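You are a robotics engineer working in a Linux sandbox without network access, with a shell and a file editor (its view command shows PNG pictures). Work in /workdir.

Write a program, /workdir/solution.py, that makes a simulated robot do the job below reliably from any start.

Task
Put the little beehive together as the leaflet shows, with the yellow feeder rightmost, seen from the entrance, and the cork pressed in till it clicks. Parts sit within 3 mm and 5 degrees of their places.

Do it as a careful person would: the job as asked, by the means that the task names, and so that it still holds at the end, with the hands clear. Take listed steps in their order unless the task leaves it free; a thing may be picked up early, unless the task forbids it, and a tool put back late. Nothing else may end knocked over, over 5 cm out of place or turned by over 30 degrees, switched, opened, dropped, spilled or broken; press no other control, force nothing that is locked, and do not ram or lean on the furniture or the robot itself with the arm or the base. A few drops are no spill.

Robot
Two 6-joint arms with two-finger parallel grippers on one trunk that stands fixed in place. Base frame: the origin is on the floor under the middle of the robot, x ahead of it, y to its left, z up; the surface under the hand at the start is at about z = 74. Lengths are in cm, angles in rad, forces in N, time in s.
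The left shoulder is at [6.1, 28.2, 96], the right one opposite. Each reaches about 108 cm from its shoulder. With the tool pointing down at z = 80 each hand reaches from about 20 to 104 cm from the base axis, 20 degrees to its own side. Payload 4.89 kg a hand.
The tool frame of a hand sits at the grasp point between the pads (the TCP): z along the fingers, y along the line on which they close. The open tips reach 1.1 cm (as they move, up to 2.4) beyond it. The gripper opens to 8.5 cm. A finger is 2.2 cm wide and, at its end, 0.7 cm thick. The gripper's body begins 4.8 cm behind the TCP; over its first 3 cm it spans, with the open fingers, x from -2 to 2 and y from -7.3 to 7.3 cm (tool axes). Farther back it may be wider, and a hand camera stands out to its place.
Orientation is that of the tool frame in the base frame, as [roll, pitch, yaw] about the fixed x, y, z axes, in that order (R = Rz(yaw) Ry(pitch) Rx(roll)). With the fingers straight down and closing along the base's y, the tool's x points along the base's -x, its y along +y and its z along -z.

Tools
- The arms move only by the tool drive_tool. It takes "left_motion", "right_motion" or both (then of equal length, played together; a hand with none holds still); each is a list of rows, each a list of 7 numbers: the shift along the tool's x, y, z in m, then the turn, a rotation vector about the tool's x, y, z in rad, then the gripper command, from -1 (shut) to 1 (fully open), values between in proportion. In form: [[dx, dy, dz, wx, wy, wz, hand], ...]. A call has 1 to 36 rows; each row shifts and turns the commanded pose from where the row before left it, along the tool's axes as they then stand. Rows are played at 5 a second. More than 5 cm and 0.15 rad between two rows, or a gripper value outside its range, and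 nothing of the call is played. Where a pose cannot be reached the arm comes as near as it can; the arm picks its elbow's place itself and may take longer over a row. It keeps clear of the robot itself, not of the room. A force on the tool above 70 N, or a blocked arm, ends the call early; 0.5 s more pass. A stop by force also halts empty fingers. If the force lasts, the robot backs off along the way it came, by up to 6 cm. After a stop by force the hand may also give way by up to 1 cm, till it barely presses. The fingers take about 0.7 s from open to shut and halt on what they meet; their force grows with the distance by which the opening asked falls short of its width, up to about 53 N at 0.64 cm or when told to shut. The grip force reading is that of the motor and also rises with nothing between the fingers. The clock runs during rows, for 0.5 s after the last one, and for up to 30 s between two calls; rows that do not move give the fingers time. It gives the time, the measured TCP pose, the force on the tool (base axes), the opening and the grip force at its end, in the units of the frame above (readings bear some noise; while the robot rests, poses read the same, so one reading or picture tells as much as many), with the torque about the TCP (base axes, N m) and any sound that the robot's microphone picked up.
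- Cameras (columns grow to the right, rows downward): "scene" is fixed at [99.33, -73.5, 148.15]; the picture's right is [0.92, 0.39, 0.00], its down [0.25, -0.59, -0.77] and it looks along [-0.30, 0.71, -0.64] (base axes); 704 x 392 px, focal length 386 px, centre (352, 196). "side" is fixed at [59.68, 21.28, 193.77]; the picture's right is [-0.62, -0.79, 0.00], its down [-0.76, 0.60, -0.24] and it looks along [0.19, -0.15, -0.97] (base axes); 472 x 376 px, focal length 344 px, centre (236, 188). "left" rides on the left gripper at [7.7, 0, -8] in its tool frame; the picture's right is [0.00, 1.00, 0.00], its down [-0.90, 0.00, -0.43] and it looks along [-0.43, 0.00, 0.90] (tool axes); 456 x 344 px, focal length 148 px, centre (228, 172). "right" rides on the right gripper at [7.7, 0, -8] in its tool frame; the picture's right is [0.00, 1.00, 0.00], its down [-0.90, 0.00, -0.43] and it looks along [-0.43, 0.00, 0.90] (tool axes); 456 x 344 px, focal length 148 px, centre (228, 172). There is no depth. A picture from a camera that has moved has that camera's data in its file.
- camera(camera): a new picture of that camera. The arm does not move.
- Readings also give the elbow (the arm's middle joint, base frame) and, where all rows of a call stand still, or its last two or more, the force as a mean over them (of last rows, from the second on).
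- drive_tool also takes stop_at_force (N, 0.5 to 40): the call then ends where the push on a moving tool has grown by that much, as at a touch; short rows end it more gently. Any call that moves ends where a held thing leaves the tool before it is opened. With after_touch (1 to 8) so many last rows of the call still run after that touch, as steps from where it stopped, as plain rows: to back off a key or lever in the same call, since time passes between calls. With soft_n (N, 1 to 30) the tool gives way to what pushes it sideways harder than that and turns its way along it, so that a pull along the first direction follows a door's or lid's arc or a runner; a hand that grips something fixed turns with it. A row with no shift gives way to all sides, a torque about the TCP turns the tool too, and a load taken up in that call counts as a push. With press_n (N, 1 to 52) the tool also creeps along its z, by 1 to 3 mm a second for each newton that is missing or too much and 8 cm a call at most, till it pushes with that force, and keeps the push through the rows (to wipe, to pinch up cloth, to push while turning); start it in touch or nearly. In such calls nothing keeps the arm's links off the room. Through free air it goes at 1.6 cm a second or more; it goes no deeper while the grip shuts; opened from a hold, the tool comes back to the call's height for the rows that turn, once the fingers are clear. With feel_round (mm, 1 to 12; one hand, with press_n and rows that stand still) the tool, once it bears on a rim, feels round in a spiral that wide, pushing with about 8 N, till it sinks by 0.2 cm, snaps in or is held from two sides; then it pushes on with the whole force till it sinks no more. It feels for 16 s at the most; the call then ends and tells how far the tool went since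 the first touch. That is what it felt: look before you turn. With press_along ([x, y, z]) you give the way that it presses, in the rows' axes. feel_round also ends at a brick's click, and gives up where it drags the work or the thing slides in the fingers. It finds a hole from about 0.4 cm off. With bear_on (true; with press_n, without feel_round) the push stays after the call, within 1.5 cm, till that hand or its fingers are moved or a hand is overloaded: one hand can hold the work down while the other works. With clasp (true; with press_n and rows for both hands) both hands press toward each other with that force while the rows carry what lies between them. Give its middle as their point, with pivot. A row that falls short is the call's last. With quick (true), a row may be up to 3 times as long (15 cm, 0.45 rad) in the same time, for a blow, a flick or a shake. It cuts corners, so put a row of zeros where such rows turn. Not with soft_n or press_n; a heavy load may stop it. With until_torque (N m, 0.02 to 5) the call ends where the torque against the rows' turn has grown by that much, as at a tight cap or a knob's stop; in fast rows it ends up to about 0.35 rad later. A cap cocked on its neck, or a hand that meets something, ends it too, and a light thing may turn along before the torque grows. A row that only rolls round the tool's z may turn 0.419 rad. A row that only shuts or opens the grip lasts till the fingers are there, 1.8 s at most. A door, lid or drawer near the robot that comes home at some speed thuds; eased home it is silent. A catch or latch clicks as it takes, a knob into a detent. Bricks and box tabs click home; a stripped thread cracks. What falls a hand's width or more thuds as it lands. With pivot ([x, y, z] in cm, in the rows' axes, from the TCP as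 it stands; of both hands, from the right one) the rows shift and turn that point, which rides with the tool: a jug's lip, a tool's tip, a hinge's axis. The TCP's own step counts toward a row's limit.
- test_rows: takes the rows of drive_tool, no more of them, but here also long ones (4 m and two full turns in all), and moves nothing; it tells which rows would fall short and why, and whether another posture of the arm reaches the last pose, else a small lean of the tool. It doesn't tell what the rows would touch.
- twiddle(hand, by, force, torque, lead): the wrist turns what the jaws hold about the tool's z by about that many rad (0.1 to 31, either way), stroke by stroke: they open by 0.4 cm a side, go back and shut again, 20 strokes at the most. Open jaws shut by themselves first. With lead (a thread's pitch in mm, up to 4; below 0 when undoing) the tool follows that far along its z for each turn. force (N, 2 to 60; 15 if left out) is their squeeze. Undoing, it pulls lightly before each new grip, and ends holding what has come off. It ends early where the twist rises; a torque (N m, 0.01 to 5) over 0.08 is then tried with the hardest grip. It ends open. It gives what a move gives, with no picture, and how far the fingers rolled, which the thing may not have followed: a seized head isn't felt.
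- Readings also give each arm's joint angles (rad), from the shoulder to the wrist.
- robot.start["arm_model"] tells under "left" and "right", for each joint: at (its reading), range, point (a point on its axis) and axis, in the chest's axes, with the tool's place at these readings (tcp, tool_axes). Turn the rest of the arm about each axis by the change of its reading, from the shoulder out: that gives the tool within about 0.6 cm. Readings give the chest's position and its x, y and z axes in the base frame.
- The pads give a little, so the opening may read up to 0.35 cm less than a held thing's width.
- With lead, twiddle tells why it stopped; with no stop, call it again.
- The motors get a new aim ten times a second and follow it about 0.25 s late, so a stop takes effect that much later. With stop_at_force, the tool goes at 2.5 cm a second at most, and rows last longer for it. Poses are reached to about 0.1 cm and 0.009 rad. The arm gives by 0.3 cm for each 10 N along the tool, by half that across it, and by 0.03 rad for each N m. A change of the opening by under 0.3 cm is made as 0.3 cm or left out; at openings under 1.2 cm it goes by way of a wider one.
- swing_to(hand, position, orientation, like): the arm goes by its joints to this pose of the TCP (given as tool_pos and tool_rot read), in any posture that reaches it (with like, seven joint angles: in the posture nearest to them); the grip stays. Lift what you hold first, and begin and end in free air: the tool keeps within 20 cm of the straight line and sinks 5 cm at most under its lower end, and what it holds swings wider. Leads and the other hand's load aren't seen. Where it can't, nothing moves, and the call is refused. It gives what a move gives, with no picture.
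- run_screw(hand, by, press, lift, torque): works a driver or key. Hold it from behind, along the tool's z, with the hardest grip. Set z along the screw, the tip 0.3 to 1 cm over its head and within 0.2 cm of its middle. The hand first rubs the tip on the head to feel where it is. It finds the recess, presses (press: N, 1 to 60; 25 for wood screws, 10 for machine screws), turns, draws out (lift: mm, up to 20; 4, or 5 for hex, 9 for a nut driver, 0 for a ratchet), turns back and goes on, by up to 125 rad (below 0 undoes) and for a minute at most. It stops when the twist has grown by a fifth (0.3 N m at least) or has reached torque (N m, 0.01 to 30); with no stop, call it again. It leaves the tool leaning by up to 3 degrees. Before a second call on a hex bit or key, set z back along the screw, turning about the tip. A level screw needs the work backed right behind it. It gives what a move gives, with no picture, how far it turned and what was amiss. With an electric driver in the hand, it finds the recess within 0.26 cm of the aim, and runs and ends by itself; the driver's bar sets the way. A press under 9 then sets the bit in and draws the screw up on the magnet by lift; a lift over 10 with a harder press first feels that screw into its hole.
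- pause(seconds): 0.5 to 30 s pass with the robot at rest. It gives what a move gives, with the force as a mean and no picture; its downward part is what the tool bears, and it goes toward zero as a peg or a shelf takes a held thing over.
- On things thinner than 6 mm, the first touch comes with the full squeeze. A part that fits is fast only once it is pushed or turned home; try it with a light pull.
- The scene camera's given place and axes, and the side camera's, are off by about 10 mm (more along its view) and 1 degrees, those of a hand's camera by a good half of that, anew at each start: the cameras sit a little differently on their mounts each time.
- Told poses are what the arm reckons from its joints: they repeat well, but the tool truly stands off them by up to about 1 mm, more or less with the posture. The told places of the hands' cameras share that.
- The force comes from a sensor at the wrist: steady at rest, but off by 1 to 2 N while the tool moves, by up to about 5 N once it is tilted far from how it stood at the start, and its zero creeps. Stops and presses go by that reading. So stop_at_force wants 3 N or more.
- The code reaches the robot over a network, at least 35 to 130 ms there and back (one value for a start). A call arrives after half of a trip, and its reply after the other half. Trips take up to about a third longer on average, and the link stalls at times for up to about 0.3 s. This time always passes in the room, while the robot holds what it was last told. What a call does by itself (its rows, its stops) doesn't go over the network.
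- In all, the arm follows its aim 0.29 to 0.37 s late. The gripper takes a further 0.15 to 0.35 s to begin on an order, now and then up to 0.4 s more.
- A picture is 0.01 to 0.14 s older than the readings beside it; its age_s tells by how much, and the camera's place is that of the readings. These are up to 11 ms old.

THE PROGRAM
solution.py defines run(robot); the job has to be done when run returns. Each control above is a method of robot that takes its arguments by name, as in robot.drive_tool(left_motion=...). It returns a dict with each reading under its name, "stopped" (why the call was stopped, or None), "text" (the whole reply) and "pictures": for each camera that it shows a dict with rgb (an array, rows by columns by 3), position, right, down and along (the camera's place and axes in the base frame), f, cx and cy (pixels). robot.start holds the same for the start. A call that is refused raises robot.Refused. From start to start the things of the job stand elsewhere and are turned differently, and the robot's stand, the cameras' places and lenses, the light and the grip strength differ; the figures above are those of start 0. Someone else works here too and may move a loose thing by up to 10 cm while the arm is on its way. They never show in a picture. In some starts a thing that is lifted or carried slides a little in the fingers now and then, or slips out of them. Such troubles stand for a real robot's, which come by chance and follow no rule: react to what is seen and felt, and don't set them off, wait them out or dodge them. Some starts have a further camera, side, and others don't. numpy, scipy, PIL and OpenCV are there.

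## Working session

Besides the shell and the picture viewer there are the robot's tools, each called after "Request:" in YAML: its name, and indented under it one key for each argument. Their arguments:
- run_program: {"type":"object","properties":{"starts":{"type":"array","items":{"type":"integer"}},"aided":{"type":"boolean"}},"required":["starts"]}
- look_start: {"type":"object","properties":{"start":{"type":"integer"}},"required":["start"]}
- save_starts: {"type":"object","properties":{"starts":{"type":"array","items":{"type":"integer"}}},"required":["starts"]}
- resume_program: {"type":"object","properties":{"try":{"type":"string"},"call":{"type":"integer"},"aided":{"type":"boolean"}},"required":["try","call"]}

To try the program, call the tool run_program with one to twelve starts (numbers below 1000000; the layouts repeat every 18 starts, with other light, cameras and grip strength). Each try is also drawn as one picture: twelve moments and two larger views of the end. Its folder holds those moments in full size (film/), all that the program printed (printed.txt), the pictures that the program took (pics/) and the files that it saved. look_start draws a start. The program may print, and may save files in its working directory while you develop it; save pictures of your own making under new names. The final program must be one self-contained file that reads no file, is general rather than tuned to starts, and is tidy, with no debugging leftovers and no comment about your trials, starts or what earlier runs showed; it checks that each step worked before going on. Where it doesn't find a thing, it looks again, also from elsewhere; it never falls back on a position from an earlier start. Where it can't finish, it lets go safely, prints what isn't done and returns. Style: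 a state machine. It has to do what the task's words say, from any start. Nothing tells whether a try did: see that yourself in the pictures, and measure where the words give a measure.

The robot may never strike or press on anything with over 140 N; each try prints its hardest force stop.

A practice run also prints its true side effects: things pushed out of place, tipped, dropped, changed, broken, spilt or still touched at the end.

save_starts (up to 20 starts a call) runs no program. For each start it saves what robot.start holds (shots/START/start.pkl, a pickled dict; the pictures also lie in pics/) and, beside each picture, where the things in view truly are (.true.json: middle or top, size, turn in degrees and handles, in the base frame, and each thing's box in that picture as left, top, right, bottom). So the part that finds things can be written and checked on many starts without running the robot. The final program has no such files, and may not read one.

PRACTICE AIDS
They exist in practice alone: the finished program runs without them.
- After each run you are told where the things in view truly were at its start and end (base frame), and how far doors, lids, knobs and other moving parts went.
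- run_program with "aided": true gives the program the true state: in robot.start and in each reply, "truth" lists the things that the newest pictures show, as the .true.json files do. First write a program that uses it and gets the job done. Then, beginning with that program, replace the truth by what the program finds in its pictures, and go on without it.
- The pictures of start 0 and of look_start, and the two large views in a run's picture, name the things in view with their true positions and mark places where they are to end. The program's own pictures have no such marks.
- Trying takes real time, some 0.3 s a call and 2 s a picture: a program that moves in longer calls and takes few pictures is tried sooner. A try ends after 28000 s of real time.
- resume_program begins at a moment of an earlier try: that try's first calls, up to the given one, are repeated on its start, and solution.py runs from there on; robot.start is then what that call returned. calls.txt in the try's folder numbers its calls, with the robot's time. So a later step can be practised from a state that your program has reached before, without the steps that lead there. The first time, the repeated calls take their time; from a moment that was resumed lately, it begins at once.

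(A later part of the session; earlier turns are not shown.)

```bash
cd /workdir && cat src/a_head.py src/b_solids.py src/c_gripper.py src/d_view.py
```

```text
"""Assembles the little beehive with a two-armed robot.

The parts are found with the hand cameras by fitting solid models to the pictures.  A state machine
then takes them one by one, in the leaflet's order, through find, grasp, carry, seat and check.
Lengths are in cm and angles in rad; a pose is a 4 x 4 matrix in the robot's base frame.
"""
import contextlib
import dataclasses
import enum
import functools
import itertools

import cv2
import numpy as np
from scipy.spatial import ConvexHull
from scipy.spatial.transform import Rotation

HANDS = ("left", "right")
UP = np.array([0.0, 0.0, 1.0])


# ---------------------------------------------------------------------------------------- poses

def shift(x=0.0, y=0.0, z=0.0):
    pose = np.eye(4)
    pose[:3, 3] = x, y, z
    return pose


def turn(x=0.0, y=0.0, z=0.0):
    """The pose of a rotation vector."""
    pose = np.eye(4)
    pose[:3, :3] = cv2.Rodrigues(np.array([x, y, z], float))[0]
    return pose


def upright(x, y, z, yaw):
    return shift(x, y, z) @ turn(z=yaw)


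def tool_down(x, y, z, yaw=0.0, lean=0.0):
    """The tool pointing down, its camera behind it as seen along yaw, its fingers leaning ahead by lean."""
    return upright(x, y, z, yaw) @ turn(y=np.pi - lean)


def pose_of(position, axes):
    pose = shift(*position)
    pose[:3, :3] = Rotation.from_matrix(np.transpose(axes)).as_matrix()
    return pose


def inverse(pose):
    out = np.eye(4)
    out[:3, :3] = pose[:3, :3].T
    out[:3, 3] = -pose[:3, :3].T @ pose[:3, 3]
    return out


def carried(pose, points):
    return points @ pose[:3, :3].T + pose[:3, 3]


def rotation_vector(pose):
    return Rotation.from_matrix(pose[:3, :3]).as_rotvec()


def yaw_of(pose):
    return np.arctan2(pose[1, 0] - pose[0, 1], pose[0, 0] + pose[1, 1])


def tilt_of(pose):
    return np.arccos(np.clip(pose[2, 2], -1, 1))


def apart(a, b):
    """Distance and angle between two poses."""
    return np.linalg.norm(a[:3, 3] - b[:3, 3]), np.linalg.norm(rotation_vector(inverse(a) @ b))


def blend(a, b, share):
    """The pose that lies this share of the straight way from a to b."""
    pose = a @ turn(*share * rotation_vector(inverse(a) @ b))
    pose[:3, 3] = a[:3, 3] + share * (b[:3, 3] - a[:3, 3])
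    return pose


def wrapped(angle, period=2 * np.pi):
    return (angle + period / 2) % period - period / 2


def unit(vectors):
    return vectors / np.maximum(np.linalg.norm(vectors, axis=-1, keepdims=True), 1e-9)


# --------------------------------------------------------------------------------------- solids

PAINTS = {  # red, green and blue of a face that looks up
    "unknown": (100, 100, 100), "green": (97, 117, 93), "pine": (238, 205, 145), "cedar": (205, 144, 85),
    "blue": (120, 162, 190), "white": (225, 221, 203), "mint": (135, 158, 122), "slate": (173, 173, 167),
    "red": (222, 98, 80), "yellow": (245, 228, 95), "ochre": (215, 172, 35), "honey": (250, 205, 90), "brood": (122, 72, 20),
    "wire": (101, 103, 91), "black": (45, 42, 38)}
PAINT = {name: number for number, name in enumerate(PAINTS)}
COLOURS = np.array(list(PAINTS.values()), float)


def box(x0, x1, y0, y1, z0, z1):
    return np.array(list(itertools.product((x0, x1), (y0, y1), (z0, z1))), float)


def prism(outline, axis, low, high):
    """An outline in the two other axes, drawn out along this axis."""
    return np.vstack([np.insert(np.array(outline, float), axis, end, axis=1) for end in (low, high)])


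def ring(half_x, half_y, outline):
    """Four mitred walls round a rectangle; the outline is in (distance outward, height)."""
    out, z = np.array(outline, float).T
    corner = {(sx, sy): np.c_[sx * (half_x + out), sy * (half_y + out), z] for sx in (-1, 1) for sy in (-1, 1)}
    return [np.vstack([corner[a], corner[b]]) for a, b in
            (((-1, -1), (1, -1)), ((-1, 1), (1, 1)), ((-1, -1), (-1, 1)), ((1, -1), (1, 1)))]


def lathe(*circles, sides=20):
    angles = np.arange(sides) * 2 * np.pi / sides
    return np.vstack([np.c_[r * np.cos(angles), r * np.sin(angles), np.full(sides, z)] for r, z in circles])


def mirrored(solid, x=False, y=False):
    return [solid * [sx, sy, 1] for sx in ((1, -1) if x else (1,)) for sy in ((1, -1) if y else (1,))]


class Model:
    """A rigid shape made of painted convex solids, with points along its edges."""

    def __init__(self, **solids_by_paint):
        painted = [(PAINT[paint], solid) for paint, solids in solids_by_paint.items() for solid in solids]
        self.paints = np.array([paint for paint, _ in painted])
        faces, points, directions = [], [], []
        for _, solid in painted:
            planes = ConvexHull(solid).equations
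            planes = planes[np.unique(planes.round(4) + 0.0, axis=0, return_index=True)[1]]
            faces.append(planes)
            on_face = np.abs(solid @ planes[:, :3].T + planes[:, 3]) < 1e-3
            for a, b in itertools.combinations(range(len(solid)), 2):
                if (on_face[a] & on_face[b]).sum() >= 2:
                    count = int(np.linalg.norm(solid[b] - solid[a]) / 0.3) + 1
                    points.append(solid[a] + np.outer((np.arange(count) + 0.5) / count, solid[b] - solid[a]))
                    directions.append(np.tile(unit(solid[b] - solid[a]), (count, 1)))
        self.planes = np.tile(np.float32([0, 0, 0, -1e3]), (len(faces), max(map(len, faces)), 1))
        for row, planes in zip(self.planes, faces):
            row[:len(planes)] = planes
        points, directions = np.vstack(points), np.vstack(directions)
        self.low, self.high = points.min(axis=0), points.max(axis=0)
        self.middle = (self.low + self.high) / 2
        self.radius = np.linalg.norm(self.high - self.middle)
        once = np.unique(points.round(2) + 0.0, axis=0, return_index=True)[1]
        once = once[self._is_edge(points[once], directions[once])]
        self.points, self.directions = points[once], directions[once]

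    def _is_edge(self, points, directions):
        """False for seams that are buried or lie in a flat face of one paint."""
        u = unit(np.cross(directions, [0.31, 0.53, 0.79]))
        v = np.cross(directions, u)
        around = []
        for angle in np.arange(16) * np.pi / 8:
            gaps = self._gaps(points + 0.02 * (np.cos(angle) * u + np.sin(angle) * v))
            around.append(np.where(gaps.min(axis=1) < 1e-4, self.paints[gaps.argmin(axis=1)], -1))
        around = np.array(around)
        filled = (around >= 0).sum(axis=0)
        one_paint = ((around == around.max(axis=0)) | (around < 0)).all(axis=0)
        return (filled < 16) & ~((filled == 8) & one_paint)

    def _gaps(self, points):
        return (np.einsum("nk,spk->nsp", points.astype(np.float32), self.planes[..., :3], optimize=True)
                + self.planes[..., 3]).max(axis=2)

    def distance(self, points):
        """About how far the points lie outside the shape; below zero inside."""
        return self._gaps(points).min(axis=1)

    def cast(self, origin, rays):
        """For each unit ray: how far it goes, and the paint and normal of the face that it meets."""
        solids, faces = self.planes.shape[:2]
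        normals = self.planes[..., :3].reshape(-1, 3)
        slope = (normals @ rays.T.astype(np.float32)).reshape(solids, faces, -1)
        slope[np.abs(slope) < 1e-9] = 1e-9
        reach = -(self.planes @ np.r_[origin, 1].astype(np.float32))[..., None] / slope
        entering = np.where(slope < 0, reach, -np.inf)
        enter = entering.max(axis=1)
        enter[(enter > np.where(slope > 0, reach, np.inf).min(axis=1)) | (enter < 0)] = np.inf
        solid, each = enter.argmin(axis=0), np.arange(len(rays))
        face = entering[solid, :, each].argmax(axis=1)
        return enter[solid, each], self.paints[solid], self.planes[solid, face, :3]


def cast(things, origin, rays):
    """Follows unit rays among (model, pose) pairs: depth, paint, normal and the number of the thing met."""
    depth, paint = np.full(len(rays), np.inf), np.zeros(len(rays), int)
    normal, met = np.tile(UP, (len(rays), 1)), np.full(len(rays), -1)
    for number, (model, pose) in enumerate(things):
        start, local = (origin - pose[:3, 3]) @ pose[:3, :3], rays @ pose[:3, :3]
        ends = (np.array([model.low - 0.05, model.high + 0.05]) - start)[:, None] / (local + 1e-12)
        enter, leave = ends.min(axis=0).max(axis=1), ends.max(axis=0).min(axis=1)
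        near = np.flatnonzero((enter < leave) & (leave > 0) & (enter < depth))
        if len(near):
            reach, paints, normals = model.cast(start, local[near])
            nearer = reach < depth[near]
            near = near[nearer]
            depth[near], paint[near], met[near] = reach[nearer], paints[nearer], number
            normal[near] = normals[nearer] @ pose[:3, :3].T
    return depth, paint, normal, met


# -------------------------------------------------------------------------------------- gripper

FULL_OPENING = 8.5
CAMERA_MOUNT = shift(7.7, 0, -8.0) @ turn(y=-0.4456) @ turn(z=np.pi / 2)


def tip_length(opening):
    """How far the finger tips reach beyond the TCP; the fingers swing on a parallelogram."""
    return np.sqrt(5.715 ** 2 - (opening / 2 - 0.49) ** 2) - 3.23


def link(a, b, radius, half_width):
    """A flat bar with rounded ends between two (y, z) points."""
    rim = radius * np.array([[np.cos(k * np.pi / 4), np.sin(k * np.pi / 4)] for k in range(8)])
    outline = np.vstack([rim + a, rim + b])
    return prism(outline[ConvexHull(outline).vertices], 0, -half_width, half_width)


def finger_solids(opening):
    """The solids of both fingers and their links, in the tool frame."""
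    y, z = opening / 2, tip_length(opening)
    inner, outer = np.array([y + 0.78, z - 4.46]), np.array([y + 2.57, z - 5.11])
    swing = np.arctan2(3.76, 4.3) - np.arctan2(y - 0.49, z + 3.23)
    knuckle = np.array([3.06, -8.31]) + 3.18 * np.array([np.cos(swing - 0.13), np.sin(swing - 0.13)])
    one = [prism([(y, z), (y + 0.7, z), (y + 0.75, z - 3.75), (y, z - 3.75)], 0, -1.1, 1.1),
           prism([(y + 0.7, z - 0.55), (y + 1.32, z - 1.6), (y + 1.34, z - 3.75), (y + 0.7, z - 3.75)], 0, -0.75, 0.75),
           link(inner, outer, 0.6, 1.35), link(outer, knuckle, 0.6, 1.35),
           link(inner, (1.27, -7.66), 0.65, 1.95), link(knuckle, (3.06, -8.31), 0.6, 1.0)]
    return [solid for part in one for solid in mirrored(part, y=True)]


PALM = [box(-1.9, 1.9, -2.0, 2.0, -8.0, -4.8), lathe((3.0, -7.0), (3.75, -8.5), (3.75, -15.0), sides=12)]
FITTINGS = [box(-5.3, -3.5, -1.5, 1.5, -12.0, -8.3), carried(CAMERA_MOUNT, box(-1.9, 1.9, -1.9, 1.9, -2.8, 0.6)),
            box(3.5, 8.0, -0.6, 0.6, -12.5, -10.0)]
FINGER_OUTLINE = np.array([  # straight stretches of the open gripper's outline on one side, as its camera sees it
    [(-1.013, -4.241, -2.593), (-1.047, -4.260, 0.424)], [(-0.707, -4.266, 0.940), (0.627, -4.240, 0.897)],
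    [(0.736, -5.566, -0.521), (0.729, -5.585, -2.323)], [(1.231, -7.379, -4.156), (1.231, -7.230, -5.346)],
    [(0.718, -6.153, -3.268), (0.723, -6.649, -3.453)], [(1.043, -0.813, -4.984), (1.053, -1.401, -4.988)],
    [(1.040, -0.123, -5.161), (1.040, -0.627, -5.025)], [(0.764, -1.686, -5.114), (0.765, -1.975, -5.251)],
    [(0.799, -2.038, -5.313), (0.744, -2.274, -5.485)], [(1.760, -3.851, -5.793), (1.776, -3.373, -6.350)]])


@functools.cache
def gripper(opening):
    return Model(black=finger_solids(opening) + PALM + FITTINGS)

# ------------------------------------------------------------------------------------- pictures

class View:
    """A picture with its camera's pose and the pixels that the gripper doesn't cover."""

    def __init__(self, picture, pose, clear=None, gain=1.0):
        self.image = cv2.GaussianBlur(np.asarray(picture["rgb"], np.float32), (0, 0), 0.6)
        self.pose = pose
        self.focal = picture["f"]
        self.centre = np.array([picture["cx"], picture["cy"]]) - 0.5
        self.clear = np.ones(self.image.shape[:2], np.uint8) if clear is None else clear
        self.paints = COLOURS * gain    # as they look to this camera, in this light
        self.carrying = []              # the (model, pose) of what the hand held

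    @property
    def eye(self):
        return self.pose[:3, 3]

    def project(self, points):
        local = (points - self.eye) @ self.pose[:3, :3]
        return np.where(local[..., 2:] > 0.5, self.focal * local[..., :2] / np.maximum(local[..., 2:], 0.5)
                        + self.centre, -1e4)

    def rays(self, pixels):
        flat = (pixels - self.centre) / self.focal
        return unit(np.c_[flat, np.ones(len(flat))]) @ self.pose[:3, :3].T

    def sees(self, pixels):
        rows, columns = self.clear.shape
        u, v = np.moveaxis(np.rint(pixels).astype(int), -1, 0)
        inside = (u >= 2) & (u < columns - 2) & (v >= 2) & (v < rows - 2)
        return inside & (self.clear[np.clip(v, 0, rows - 1), np.clip(u, 0, columns - 1)] > 0)

    def colours(self, pixels):
        """The colours at a two-dimensional array of pixels."""
        return cv2.remap(self.image, pixels.astype(np.float32), None, cv2.INTER_CUBIC, borderMode=cv2.BORDER_REPLICATE)


def camera_pose(picture):
    return pose_of(picture["position"], [picture["right"], picture["down"], picture["along"]])


def clear_of_gripper(picture, mount, opening):
    """The mask of the pixels that the hand's own gripper leaves free."""
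    view = View(picture, mount)
    covered = np.zeros_like(view.clear)
    for solid in finger_solids(opening) + PALM:
        pixels = view.project(solid)
        pixels = pixels[pixels[:, 0] > -1e4].astype(np.int32)
        cv2.fillConvexPoly(covered, cv2.convexHull(pixels), 1)
    return 1 - cv2.dilate(covered, cv2.getStructuringElement(cv2.MORPH_ELLIPSE, (7, 7)))


def weighted_chroma(change):
    """A change of log colour, with its hue part stressed: shadows alter that part least."""
    return 2.0 * change - change.mean(axis=-1, keepdims=True)


@dataclasses.dataclass
class Marks:
    """Points on a model's visible edges, and where the picture has fitting edges across them."""
    view: View
    points: np.ndarray      # in the fitted frame
    pixels: np.ndarray
    normals: np.ndarray
    weights: np.ndarray
    contrast: np.ndarray    # the expected change of colour along the normal; zero where unknown
    offsets: np.ndarray = None
    strengths: np.ndarray = None

    def search(self, reach):
        """Finds up to four edges within so many pixels of each mark."""
        steps = np.arange(-reach - 1.5, reach + 1.6, 0.5)
        line = self.pixels[:, None] + steps[:, None] * self.normals[:, None]
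        along = (self.normals @ [[0, 1], [-1, 0]])[:, None]
        colours = sum(self.view.colours(line + side * along) for side in (-1, 0, 1)) / 3
        level = colours[:, np.abs(steps) <= 4].mean(axis=1, keepdims=True)
        level = 0.6 * level + 0.4 * level.mean(axis=2, keepdims=True) + 8
        change = weighted_chroma((colours[:, 3:] - colours[:, :-3]) / level)
        known = self.contrast.any(axis=1)[:, None]
        score = np.where(known, np.einsum("nsc,nc->ns", change, self.contrast), np.linalg.norm(change, axis=2))
        before, here, after = score[:, :-2], score[:, 1:-1], score[:, 2:]
        peak = (here > before) & (here >= after) & (here > 0.03) & self.view.sees(line[:, 2:-3])
        offsets = steps[2:-3] + 0.25 + 0.25 * (after - before) / np.maximum(2 * here - before - after, 1e-6)
        strengths = np.where(peak, here ** 2 / (here ** 2 + 0.11 ** 2), 0)
        best = np.argsort(-strengths, axis=1)[:, :4]
        self.offsets = np.take_along_axis(np.where(peak, offsets, 0), best, axis=1)
        self.strengths = np.take_along_axis(strengths, best, axis=1)
        return self

    def moves(self, pose):
        """How far each mark lies along its normal when the model is at this pose."""
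        return ((self.view.project(carried(pose, self.points)) - self.pixels) * self.normals).sum(axis=1)

    def slopes(self, pose):
        """The change of moves with small shifts and turns in the model's own axes."""
        base = self.moves(pose)
        return np.stack([(self.moves(pose @ nudge(1e-3 * axis)) - base) / 1e-3 for axis in np.eye(6)], axis=1)


def nudge(six):
    return shift(*six[:3]) @ turn(*six[3:])


def edge_marks(view, group, pose, others):
    """Marks the edges that a group of (model, place) pairs ought to show at this pose among the others."""
    things = [(model, pose @ place) for model, place in group] + others + view.carrying
    own = np.vstack([carried(place, model.points) for model, place in group])
    directions = np.vstack([model.directions @ (pose @ place)[:3, :3].T for model, place in group])
    points = carried(pose, own)
    pixels = view.project(points)
    kept = np.flatnonzero(view.sees(pixels))
    sight = points[kept] - view.eye
    kept = kept[cast(things, view.eye, unit(sight))[0] > np.linalg.norm(sight, axis=1) - 0.03]
    pixels = pixels[kept]
    run = (view.project(points[kept] + 0.01 * directions[kept]) - pixels) * 30
    normals = unit(run) @ [[0, 1], [-1, 0]]
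    beside = pixels + np.array([-1.7, -0.45, 0.45, 1.7])[:, None, None] * normals
    _, paint, facing, _ = cast(things, view.eye, view.rays(beside.reshape(-1, 2)))
    paint, facing = paint.reshape(4, -1), facing.reshape(4, -1, 3)
    shade = np.log(np.minimum(view.paints[paint] * (0.55 + 0.45 * np.maximum(facing[..., 2:], 0)), 255))
    contrast = weighted_chroma(shade[2] - shade[1])
    size = np.linalg.norm(contrast, axis=1)
    unknown = (paint[1:3] == PAINT["unknown"]).any(axis=0)
    alone = (np.abs(shade[0] - shade[1]).max(axis=1) < 0.15) & (np.abs(shade[3] - shade[2]).max(axis=1) < 0.15)
    weights = (np.minimum(np.linalg.norm(run, axis=1), 4) * np.where(alone, 1, 0.35)
               * np.where(unknown, 0.6, np.clip(2 * size - 0.4, 0, 1)))
    good = weights > 0.1
    return Marks(view, own[kept][good], pixels[good], normals[good], weights[good],
                 (unit(contrast) * ~unknown[:, None])[good])


@dataclasses.dataclass
class Fit:
    pose: np.ndarray
    match: float = 0.0      # the share of the expected edges that the pictures show
    extent: float = 0.0     # about how many pixels long those edges are


def agreement(offsets, strengths, moves, width):
    return strengths * np.exp(-0.5 * ((offsets - moves[..., None]) / width) ** 2)


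def balanced(weights, slopes):
    """Shares in which the short edges that fix one way across the table count as much as the long ones."""
    grip = weights[:, None] * np.abs(slopes[:, :2])
    shares = (grip / (grip.sum(axis=0) + 0.1 * grip.sum())).sum(axis=1) + 1e-9
    return shares / shares.sum()


def best_jump(marks, pose, leeway, reach):
    """The nudge within the leeway that lays most marks on edges, by a narrowing random search."""
    slopes = np.vstack([m.slopes(pose) for m in marks])
    offsets, strengths, weights = (np.concatenate([getattr(m, name) for m in marks])
                                   for name in ("offsets", "strengths", "weights"))
    chance = np.random.default_rng(0)
    some = chance.choice(len(weights), 200, p=balanced(weights, slopes))
    steps = np.arange(-reach - 2, reach + 2.1, 0.25)
    span = np.minimum(leeway, reach / (np.sqrt((slopes[some] ** 2).mean(axis=0)) + 1e-6))
    best = np.zeros((1, 6))
    for count, share in ((2500, 1), (1200, 0.3), (800, 0.1)):
        table = agreement(offsets[some], strengths[some], steps[:, None], 0.8 + share * reach / 8).max(axis=2)
        tries = np.vstack([best, best[chance.integers(len(best), size=count)]
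                           + share * span * chance.uniform(-1, 1, (count, 6))])
        rows = np.clip(np.rint((tries @ slopes[some].T - steps[0]) * 4).astype(int), 0, len(steps) - 1)
        score = table[rows, np.arange(len(some))].mean(axis=1) - 0.01 * ((tries / (leeway + 1e-9)) ** 2).sum(axis=1)
        best = tries[np.argsort(-score)[:12]]
    return best[0]


def settle(marks, pose, prior, leeway):
    """Robust least squares of the marks on their edges, held toward the prior pose."""
    offsets, strengths, weights = (np.concatenate([getattr(m, name) for m in marks])
                                   for name in ("offsets", "strengths", "weights"))
    slopes = np.vstack([m.slopes(pose) for m in marks])
    stiffness = np.diag(1 / (leeway + 1e-5) ** 2)
    for width in (1.3, 1.0, 0.8, 0.6, 0.6, 0.6):
        moves = np.concatenate([m.moves(pose) for m in marks])
        agree = agreement(offsets, strengths, moves, width)
        misses = offsets[np.arange(len(moves)), agree.argmax(axis=1)] - moves
        trust = weights * agree.max(axis=1) / 2
        away = inverse(prior) @ pose
        normal = slopes.T @ (trust[:, None] * slopes) + stiffness
        pull = slopes.T @ (trust * misses) - stiffness @ np.r_[away[:3, 3], rotation_vector(away)]
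        pose = pose @ nudge(np.linalg.solve(normal, pull))
    return Fit(pose, balanced(weights, slopes) @ agreement(offsets, strengths, moves, 0.9).max(axis=1), weights.sum())


def align(mark, guess, leeway, reaches):
    """Lays the marks that mark(pose) gives on the pictures' edges, searching ever fewer pixels round them."""
    leeway = np.array(leeway, float)
    result = Fit(guess)
    for reach in reaches:
        marks = [m.search(reach) for m in mark(result.pose) if len(m.points)]
        if sum(len(m.points) for m in marks) < 8:
            return Fit(guess)
        jump = best_jump(marks, result.pose, leeway, reach) if reach > 3 else np.zeros(6)
        result = settle(marks, result.pose @ nudge(jump), guess, leeway)
    return result


def fit(views, group, guess, others, leeway, reaches=(8, 3)):
    """Fits the group's pose to the views.  leeway: three shifts and three turns, in the group's axes."""
    return align(lambda pose: [edge_marks(view, group, pose, others) for view in views], guess, leeway, reaches)


def track(views, group, guess, others, tight, *wider):
    """A fit within the tight leeway, unless one of the wider (leeway, margin) matches better by its margin."""
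    options = [(fit(views, group, guess, others, tight, (3, 2)), 0)]
    options += [(fit(views, group, guess, others, leeway, (12, 5, 2)), margin) for leeway, margin in wider]
    return max(options, key=lambda each: each[0].match - each[1])[0]


def mount_error(pictures):
    """How a hand's camera sits off its told place, from the outline of the open gripper in its pictures."""
    view = View(dict(pictures[0], rgb=np.mean([picture["rgb"] for picture in pictures], axis=0)), np.eye(4))
    lines = carried(inverse(CAMERA_MOUNT), np.vstack([FINGER_OUTLINE, FINGER_OUTLINE[:, ::-1] * [1, -1, 1]]))
    runs = np.repeat(lines[:, 1] - lines[:, 0], 8, axis=0)
    points = np.repeat(lines[:, 0], 8, axis=0) + runs * np.tile(np.arange(0.5, 8) / 8, len(lines))[:, None]

    def mark(pose):
        pixels = view.project(carried(pose, points))
        normals = unit(view.project(carried(pose, points + 0.01 * runs)) - pixels) @ [[0, 1], [-1, 0]]
        seen = view.sees(pixels + [0, 3])
        return [Marks(view, points[seen], pixels[seen], normals[seen], np.full(seen.sum(), 4.0),
                      unit(np.ones_like(points[seen])))]

    guesses = [align(mark, shift(*offset), (1, 1, 1, 0.012, 0.012, 0.012), (16, 6, 3))
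               for offset in itertools.product((-0.8, 0, 0.8), (-0.8, 0, 0.8), (-1.5, -0.75, 0, 0.75, 1.5))]
    best = max(guesses, key=lambda guess: guess.match)
    found = align(mark, shift(*best.pose[:3, 3]), (1, 1, 1, 0.02, 0.02, 0.02), (8, 4, 2, 2))
    return inverse(found.pose), found.match
```

```bash
cd /workdir && cat src/e_parts.py src/f_search.py
```

```text
# ---------------------------------------------------------------------------------------- parts
# A part's frame has its origin in the middle of its underside and x along the hive's long side.
# The entrance looks toward -y, so that +x is to the right for one who stands before it.

TABLE_HEIGHT = 74.0
TABLE = (Model(green=[box(30, 150, -100, 100, -3, 0)]), shift(z=TABLE_HEIGHT))
SPIGOT = 0.55           # how deep a tier sits in the collar of the one below
SLOTS = np.array([-1.5, -0.5, 0.5, 1.5])
SLOT_PITCH, RACK_PITCH = 3.5, 4.3
LUG_DEPTH = 0.8         # from a box's rim down to the tops of its frames


def wall(*outline):
    return ring(7.6, 5.8, outline)


def collar(height):
    return wall((0.58, height - SPIGOT), (1.2, height - SPIGOT), (1.2, height), (0.81, height))


def lining(height):
    return wall((0, 0), (0.58, 0), (0.58, height - SPIGOT), (0, height - SPIGOT))


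def cladding(height):
    return wall((0.58, 0.5), (1.2, 0.5), (1.2, height - SPIGOT), (0.58, height - SPIGOT)) + collar(height)


def notched_rails(pitch, end, bottom, ledge):
    """Two rails along x, each with five teeth between which four frames hang."""
    solids = mirrored(box(-end, end, 5.1, 5.8, bottom, ledge), y=True)
    for middle in pitch * np.arange(-2, 3):
        corners = np.array([(sign * (pitch / 2 - notch) + middle, z) for sign in (-1, 1)
                            for notch, z in ((0.92, ledge), (1.48, ledge + 1.02))])
        corners[np.abs(corners[:, 0]) > 2 * pitch, 0] = np.sign(middle) * end
        solids += mirrored(prism(corners, 1, 5.1, 5.8), y=True)
    return solids


def floor_model():
    solids = [box(-7.6, 7.6, -5.8, 5.8, 0, 1.2), box(-3.6, 3.6, -7, -5.8, 0, 1.2), box(-5, 5, -10, -7, 0, 1.2)]
    for front, *rest in (wall((0, 0), (1.2, 0), (1.2, 3.8 - SPIGOT), (0, 3.8 - SPIGOT)), collar(3.8)):
        solids += rest + mirrored(np.maximum(front, [3.6, -np.inf, -np.inf]), x=True)
    for y in (-7.45, -5.7):
        solids += mirrored(box(2.05, 3.6, y, y + 0.35, 1.2, 1.8), x=True)
    return Model(cedar=solids)


def box_model(height, paint):
    return Model(pine=lining(height) + notched_rails(SLOT_PITCH, 7.6, height - 3, height - 2),
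                 **{paint: cladding(height)})


def frame_model(height, paint, comb):
    bars = [box(-0.9, 0.9, -5.7, 5.7, height - 1.2, height), box(-0.9, 0.9, -4.7, 4.7, 0, 0.4)]
    bars += mirrored(box(-0.9, 0.9, 4.3, 4.7, 0.4, height - 1.2), y=True)
    return Model(**{paint: bars, comb: [box(-0.77, 0.77, -4.3, 4.3, 0.4, height - 1.2)]})


def feeder_model():
    trough, rim = (ring(0.65, 4.4, [(0, low), (0.25, low), (0.25, high), (0, high)])
                   for low, high in ((0, 9.7), (9.7, 9.8)))
    return Model(ochre=trough + [box(-0.65, 0.65, -4.4, 4.4, 0, 0.4)],
                 yellow=rim + mirrored(box(-0.9, 0.9, 4.65, 5.7, 8.6, 9.8), y=True))


def cover_model():
    circle = np.array([(np.cos(angle), np.sin(angle)) for angle in np.arange(17) * np.pi / 8])
    rim = circle / np.abs(circle).max(axis=1, keepdims=True) * [7.6, 5.8]
    plate = [prism(np.vstack([1.1 * circle[k:k + 2], rim[k:k + 2]]), 2, 0.3, 1.0) for k in range(16)]
    return Model(cedar=plate, pine=lining(3.0), mint=cladding(3.0))


def roof_model():
    slope = prism([(0, 3.71), (0.86, 3.71), (9.6, 1.29), (9.55, 0.97), (0, 3.39)], 1, -7.6, 7.6)
    return Model(slate=mirrored(slope, x=True), cedar=[box(-0.88, 0.88, -7.55, 7.55, 3.7, 5.4)],
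                 white=[prism([(-8.8, 0.5), (8.8, 0.5), (8.8, 1.15), (0, 3.39), (-8.8, 1.15)], 1, -7, 7)],
                 pine=[box(-8.18, 8.18, -6.38, 6.38, 0, 0.5)])


def rack_model(ledge, **frames):
    solids = [box(-8.77, 8.77, -6.38, 6.38, 0, 0.8)] + notched_rails(RACK_PITCH, 8.77, 0.8, ledge)
    solids += mirrored(box(-8.77, 8.77, 5.8, 6.38, 0.8, ledge + 0.57), y=True)
    painted = {"cedar": solids}
    for part, (half, low, high) in {"bar": (5.7, ledge, ledge + 1.2), "comb": (4.7, 1.6, ledge)}.items():
        if part in frames:
            painted.setdefault(frames[part], []).extend(box(x - 0.9, x + 0.9, -half, half, low, high)
                                                        for x in RACK_PITCH * SLOTS)
    return Model(**painted)


@dataclasses.dataclass(frozen=True)
class Pinch:
    """A place where the fingers can take a part from above."""
    x: float
    y: float
    bottom: float       # the height to which the finger tips go down
    heading: float      # of the line on which they close
    width: float
    openings: tuple     # for going down over it, the preferred one first
    drawback: float = 0.0


def wall_pinches(height, depth, railed=False):
    width = 1.9 if railed else 1.2
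    return ([Pinch(side * 8.2, y, height - depth, 0, 1.2, (3.0, 2.0), abs(y) / 5)
             for side in (-1, 1) for y in (-3.3, 0, 3.3)]
            + [Pinch(x, side * (7 - width / 2), height - depth, np.pi / 2, width, (width + 1.8, width + 0.8),
                     abs(x) / 5 + 0.5 * railed) for side in (-1, 1) for x in (-3.5, 0, 3.5)])


def bar_pinches(height):
    return [Pinch(0, y, height - depth, 0, 1.8, (3.4, 2.8, 2.2), abs(y) / 5 + 1.5 - depth)
            for y in (-3.6, -1.8, 0, 1.8, 3.6) for depth in (1.5, 1.0)]


@dataclasses.dataclass(eq=False)
class Kind:
    name: str
    model: Model
    pinches: list = ()
    symmetry: int = 2       # in how many ways, turned about the vertical, it looks the same
    levels: tuple = (0.0,)  # how far above the table it may stand or hang
    loaded: Model = None    # how a rack looks with its frames

    @property
    def looks(self):
        return [self.model] + [self.loaded] * bool(self.loaded)


FLOOR = Kind("floor", floor_model(), [p for p in wall_pinches(3.8, 2.2) if p.y > -6], symmetry=1)
BLOCK = Kind("entrance block", Model(red=[box(-3.5, 3.5, -0.6, 0.6, 0.7, 1.95)]
                                     + mirrored(box(1.2, 3.5, -0.6, 0.6, 0, 0.7), x=True)),
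             [Pinch(x, 0, 0.75 - abs(x) / 7, np.pi / 2, 1.2, (3.0, 2.0), abs(x) / 2) for x in (-2.6, 0, 2.6)])
DEEP_BOX = Kind("deep box", box_model(11.6, "blue"), wall_pinches(11.6, 2.9, railed=True))
DEEP_FRAME = Kind("deep frame", frame_model(9.8, "cedar", "brood"), bar_pinches(9.8), levels=(0.0, 0.8, 1.6))
FEEDER = Kind("feeder", feeder_model(), bar_pinches(9.8), levels=(0.0, 0.8, 1.6))
EXCLUDER = Kind("queen excluder", Model(pine=lining(3.0) + cladding(3.0), wire=[box(-7.6, 7.6, -5.8, 5.8, 0.2, 0.58)]),
                wall_pinches(3.0, 2.0))
SHALLOW_BOX = Kind("shallow box", box_model(8.4, "white"), wall_pinches(8.4, 2.9, railed=True))
SHALLOW_FRAME = Kind("shallow frame", frame_model(6.6, "pine", "honey"), bar_pinches(6.6), levels=(0.0, 0.8, 1.6))
COVER = Kind("inner cover", cover_model(), wall_pinches(3.0, 1.7))
CORK = Kind("cork", Model(pine=[lathe((1.5, 2.1), (1.5, 0.95)), lathe((1.06, 0.95), (0.97, 0))]),
            [Pinch(0, 0, 1.1, heading, 3.0, (5.0, 4.0)) for heading in np.arange(8) * np.pi / 8], symmetry=16)
ROOF = Kind("roof", roof_model(), [Pinch(0, y, 3.9, 0, 1.8, (3.6,), abs(y) / 4) for y in (-3, 0, 3)])
DEEP_RACK = Kind("deep rack", rack_model(10.2), loaded=rack_model(10.2, bar="cedar", comb="brood"))
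SHALLOW_RACK = Kind("shallow rack", rack_model(7.0), loaded=rack_model(7.0, bar="pine", comb="honey"))
RACK_OF = {DEEP_FRAME: DEEP_RACK, FEEDER: DEEP_RACK, SHALLOW_FRAME: SHALLOW_RACK}
TIERS = (FLOOR, DEEP_BOX, EXCLUDER, SHALLOW_BOX, COVER, ROOF)
INVENTORY = {ROOF: 1, DEEP_BOX: 1, SHALLOW_BOX: 1, EXCLUDER: 1, COVER: 1, FLOOR: 1, DEEP_RACK: 1,
             SHALLOW_RACK: 1, DEEP_FRAME: 3, FEEDER: 1, SHALLOW_FRAME: 4, BLOCK: 1, CORK: 1}


def hive_steps():
    """The leaflet's steps after the floor: each part's kind and its place in the floor's frame."""
    steps, level = [(BLOCK, shift(0, -6.4, 1.2))], 3.8 - SPIGOT
    for tier, frames in ((DEEP_BOX, [DEEP_FRAME] * 3 + [FEEDER]), (EXCLUDER, []),
                         (SHALLOW_BOX, [SHALLOW_FRAME] * 4), (COVER, []), (ROOF, [])):
        top = level + tier.model.high[2]
        steps.append((tier, shift(z=level)))
        steps += [(frame, shift(x, 0, top - LUG_DEPTH - frame.model.high[2]))
                  for frame, x in zip(frames, SLOT_PITCH * SLOTS)]
        if tier is COVER:
            steps.append((CORK, shift(z=level + 0.05)))
        level = top - SPIGOT
    return steps


STEPS = hive_steps()


# --------------------------------------------------------------------------------------- search

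CELL = 0.4
WORK_AREA = (52.0, 118.0, -72.0, 78.0)


def light_gain(views):
    """How bright the table's green looks in one camera's views, in red, green and blue."""
    colours = []
    for view in views:
        pixels = view.project(np.mgrid[62:100, -58:58, TABLE_HEIGHT:TABLE_HEIGHT + 1].reshape(3, -1).T)
        colours.extend(view.colours(pixels[None, view.sees(pixels)])[0])
    red, green, blue = np.transpose(colours)
    return np.median(np.array(colours)[(green > 0.98 * red) & (green > blue)], axis=0) / COLOURS[PAINT["green"]]


def likeness(colours, own):
    """From 0 to 1: how well colours in a picture fit a paint's own."""
    unclipped = np.maximum(own * (colours / own).max(axis=-1, keepdims=True), colours)
    seen, own = np.log(np.where(colours > 245, unclipped, np.maximum(colours, 0)) + 15), np.log(own + 15)
    level = (seen - own).mean(axis=-1)
    tint = own - own.mean(axis=-1, keepdims=True)
    off = seen - own - level[..., None]
    depth, paler = np.linalg.norm(tint, axis=-1), (off * unit(tint)).sum(axis=-1)
    misfit = ((level / 0.42) ** 2 + (paler / (0.1 + 0.2 * depth)) ** 2
              + ((off ** 2).sum(axis=-1) - paler ** 2) / (0.09 + 0.06 * depth) ** 2)
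    return 1 / (1 + misfit / 4) ** 2


@functools.lru_cache(maxsize=48)
def painted(view, paint):
    """For each pixel: its likeness to the paint times its weight, and the weight; steep rays count most."""
    pixels = np.indices(view.clear.shape[::-1]).T.reshape(-1, 2)
    weight = view.clear * np.maximum(-view.rays(pixels)[:, 2], 0).reshape(view.clear.shape) ** 3
    return np.float32(np.dstack([weight * likeness(view.image, np.float32(view.paints[paint])), weight]))


def paint_map(views, paint, height, area):
    """For each cell of a level plane: how much the views show the paint there, and how much they show another."""
    x0, x1, y0, y1 = area
    total = 0
    for view in views:
        lens = np.c_[np.diag([view.focal, view.focal, 1])[:, :2], np.r_[view.centre, 1]]
        plane = np.c_[[0, CELL, 0], [CELL, 0, 0], np.array([x0, y0, height]) - view.eye]
        total = total + cv2.warpPerspective(painted(view, paint), lens @ view.pose[:3, :3].T @ plane,
                                            (round((y1 - y0) / CELL), round((x1 - x0) / CELL)),
                                            flags=cv2.INTER_LINEAR | cv2.WARP_INVERSE_MAP)
    return total[..., 0] / (total[..., 1] + 0.01), (total[..., 1] - total[..., 0]) / (total[..., 1] + 0.01)


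def top_pattern(model, rest):
    """The resting model from above, in layers: paint, height, points on the layer and points just round it."""
    span = np.arange(-model.radius - 1.5, model.radius + 1.5, 0.2)
    middle = carried(rest, model.middle)
    grid = np.dstack(np.meshgrid(span + middle[0], span + middle[1], indexing="ij"))
    eye = middle + [0.03, 0.03, 400]
    rays = unit(np.c_[grid.reshape(-1, 2), np.full(len(span) ** 2, middle[2])] - eye)
    depth, paint, _, _ = cast([(model, rest)], eye, rays)
    paint, height = paint.reshape(grid.shape[:2]), (eye[2] + rays[:, 2] * depth).reshape(grid.shape[:2])
    step = np.floor(np.minimum(height.max() - height, 99) / 0.7)
    layers = []
    for each, level in sorted(set(zip(paint[height > -1], step[height > -1]))):
        inside = (paint == each) & (step == level)
        gap = cv2.distanceTransform(np.uint8(~inside), cv2.DIST_L2, 3) * 0.2
        outside = (gap > 0.3) & (gap < 0.9) & ((paint != each) | (step > level + 4))
        if outside.sum() > 8 and inside.sum() > 12:
            layers.append((each, np.median(height[inside]), grid[inside], grid[outside]))
    return layers


def likely_poses(views, kind, look, rest, area, count):
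    """Scores and poses on the table, best first, at which the look's pattern from above shows in the views."""
    layers, chance = top_pattern(look, rest), np.random.default_rng(0)
    margin = int(np.linalg.norm(np.vstack([layer[3] for layer in layers]), axis=1).max() / CELL) + 2
    wide = np.array(area) + np.array([-1, 1, -1, 1]) * margin * CELL
    probes = []
    for paint, height, inside, outside in layers:
        maps = paint_map(views, paint, TABLE_HEIGHT + height, wide)
        share = round(80 * len(outside) / sum(len(layer[3]) for layer in layers) + 0.2)
        for seen, points in zip(maps, (inside, outside)):
            probes += [(seen, point) for point in chance.choice(points, share)]
    rows, columns = np.array(probes[0][0].shape) - 2 * margin
    period = 2 * np.pi / (kind.symmetry if tilt_of(rest) < 0.1 else 1)
    yaws = np.linspace(0, period, int(period * look.radius / 0.7) + 1, endpoint=False)
    scores = np.zeros((len(yaws), rows, columns), np.float32)
    for score, yaw in zip(scores, yaws):
        corners = np.rint(np.array([point for _, point in probes]) @ turn(z=yaw)[:2, :2].T / CELL).astype(int) + margin
        for (seen, _), (row, column) in zip(probes, corners):
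            score += seen[row:row + rows, column:column + columns]
    found = []
    for _ in range(count):
        best, row, column = np.unravel_index(scores.argmax(), scores.shape)
        pose = upright(area[0] + row * CELL, area[2] + column * CELL, TABLE_HEIGHT, yaws[best]) @ rest
        found.append((scores[best, row, column] / len(probes), look, pose))
        alike = np.abs(wrapped(yaws - yaws[best], period)) < 0.6
        scores[alike, max(row - 6, 0):row + 7, max(column - 6, 0):column + 7] = -np.inf
    return found


def paint_match(views, model, pose, others):
    """How well the colours fit, over the pixels in which the model should show among the other things."""
    inner = carried(pose, np.random.default_rng(0).uniform(model.low, model.high, (250, 3)))
    fits = [np.zeros(1)]
    for view in views:
        pixels = view.project(inner)
        pixels = pixels[view.sees(pixels)]
        _, paint, normal, met = cast([(model, pose)] + others + view.carrying, view.eye, view.rays(pixels))
        own = met == 0
        if own.any():
            shade = 0.55 + 0.45 * np.maximum(normal[own, 2:], 0)
            fits.append(likeness(view.colours(pixels[None, own])[0], view.paints[paint[own]] * shade))
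    return np.concatenate(fits).mean()


def best_views(views, model, pose, count=3):
    """The views that show most of the model."""
    points = carried(pose, model.points[::7])
    return sorted(views, key=lambda view: -view.sees(view.project(points)).mean() ** 2
                  * (view.eye[2] - pose[2, 3]) / np.linalg.norm(view.eye - pose[:3, 3]) ** 2)[:count]


def clearance(a, b, far=1.5):
    """The gap between two (model, pose) pairs, at most far; below zero where they overlap."""
    gap = far
    if np.linalg.norm(carried(a[1], a[0].middle) - carried(b[1], b[0].middle)) < a[0].radius + b[0].radius + far:
        for (model, pose), (other, other_pose) in ((a, b), (b, a)):
            points = carried(inverse(other_pose) @ pose, model.points)
            points = points[((points > other.low - far) & (points < other.high + far)).all(axis=1)]
            if len(points):
                gap = min(gap, other.distance(points).min())
    return gap


# ---------------------------------------------------------------------------------------- scene

@dataclasses.dataclass(eq=False)
class Thing:
    kind: Kind
    pose: np.ndarray
    place: np.ndarray = None    # in the floor's frame, once it is part of the hive

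    @property
    def solid(self):
        return self.kind.model, self.pose

    @property
    def points(self):
        return carried(self.pose, self.kind.model.points)


def overlaps(kind, pose, solids):
    snug = RACK_OF[kind].model if kind in RACK_OF else None
    return any(clearance((kind.model, pose), solid) < (-0.7 if solid[0] is snug else -0.4) for solid in solids)


def crowds(kind, pose, solids):
    """Whether the part's middle would be where something else stands; only frames may be in a rack."""
    middle = carried(pose, kind.model.middle)
    for model, place in solids:
        outside = np.abs(carried(inverse(place), middle) - model.middle) - (model.high - model.middle)
        holder = model is TABLE[0] or kind in RACK_OF and model is RACK_OF[kind].model
        if not holder and outside[:2].max() < 0.5:
            return True
    return False


def same_place(kind, a, b, near):
    turned = wrapped(yaw_of(inverse(a) @ b), 2 * np.pi / kind.symmetry)
    return np.linalg.norm(a[:3, 3] - b[:3, 3]) < near and abs(turned) < 0.4 and tilt_of(inverse(a) @ b) < 0.4


class Scene:
    """What is known to stand on the table."""

    def __init__(self):
        self.things = []
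        self.surface = None     # the cells of a skyline that are known to be table top

    def without(self, *left_out):
        return [thing for thing in self.things if thing not in left_out]

    def all(self, *kinds):
        return [thing for thing in self.things if thing.kind in kinds]

    @property
    def floor(self):
        return self.all(FLOOR)[0]

    @property
    def hive(self):
        return [thing for thing in self.things if thing.place is not None]

    def loose(self, kind):
        return [thing for thing in self.all(kind) if thing.place is None]

    def copy(self):
        scene = Scene()
        scene.things, scene.surface = [dataclasses.replace(thing) for thing in self.things], self.surface
        return scene

    def solids(self, *left_out):
        return [thing.solid for thing in self.without(*left_out)] + [TABLE]

    def rack_slots(self, kind):
        return [rack.pose @ shift(x, 0, 1.6) for rack in self.all(RACK_OF.get(kind)) for x in RACK_PITCH * SLOTS]

    def racked(self, rack):
        """The frames that hang in a rack, each with its place there."""
        return [(thing, place) for thing in self.things if RACK_OF.get(thing.kind) is rack.kind
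                for x, yaw in itertools.product(RACK_PITCH * SLOTS, (0, np.pi)) for place in [upright(x, 0, 1.6, yaw)]
                if apart(thing.pose, rack.pose @ place)[0] < 1.8 and apart(thing.pose, rack.pose @ place)[1] < 0.2]

    def sightings(self, views, kind, area, count, others):
        """Scores and poses, best first, at which the views show a part of this kind among the other solids."""
        likely = [each for look in kind.looks for level in kind.levels
                  for each in likely_poses(views, kind, look, shift(z=level), area, 25)]
        guesses = [(kind.model, pose) for pose in self.rack_slots(kind) if not crowds(kind, pose, others)]
        wanted = len(guesses) + 2 * count + 3 * len(kind.looks) + 2 * len(kind.levels)
        for _, look, pose in sorted(likely, key=lambda each: -each[0]):
            if (len(guesses) < wanted and not any(look is seen and same_place(kind, pose, at, 2) for seen, at in guesses)
                    and not crowds(kind, pose, others)):
                guesses.append((look, pose))
        leeway = (0.8, 0.8, 0.8, 0.08, 0.04, 0.1) if len(kind.levels) > 1 else (0.8, 0.8, 0.02, 0.005, 0.005, 0.1)
        found = []
        for look, guess in guesses:
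            near = best_views(views, look, guess)
            result = fit(near, [(look, np.eye(4))], guess, others, leeway)
            if result.match > 0.35 and not overlaps(kind, result.pose, others) and not crowds(kind, result.pose, others):
                in_slot = any(same_place(kind, result.pose, slot, 0.6) for slot in self.rack_slots(kind))
                found.append((result.match + 0.7 * paint_match(near, look, result.pose, others) + 0.1 * in_slot,
                              result.pose))
        return sorted(found, key=lambda each: -each[0])

    def discover(self, views, kind, count, least_score):
        """Adds things of this kind until there are so many, as far as the views show them."""
        known = None
        while known != len(self.all(kind)) < count:
            known = len(self.all(kind))
            for score, pose in self.sightings(views, kind, WORK_AREA, count - known, self.solids()):
                twins = [twin.solid for twin in self.all(kind)]
                if (score > least_score and len(twins) < count
                        and not crowds(kind, pose, twins) and not overlaps(kind, pose, twins)):
                    self.things.append(Thing(kind, pose))
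```

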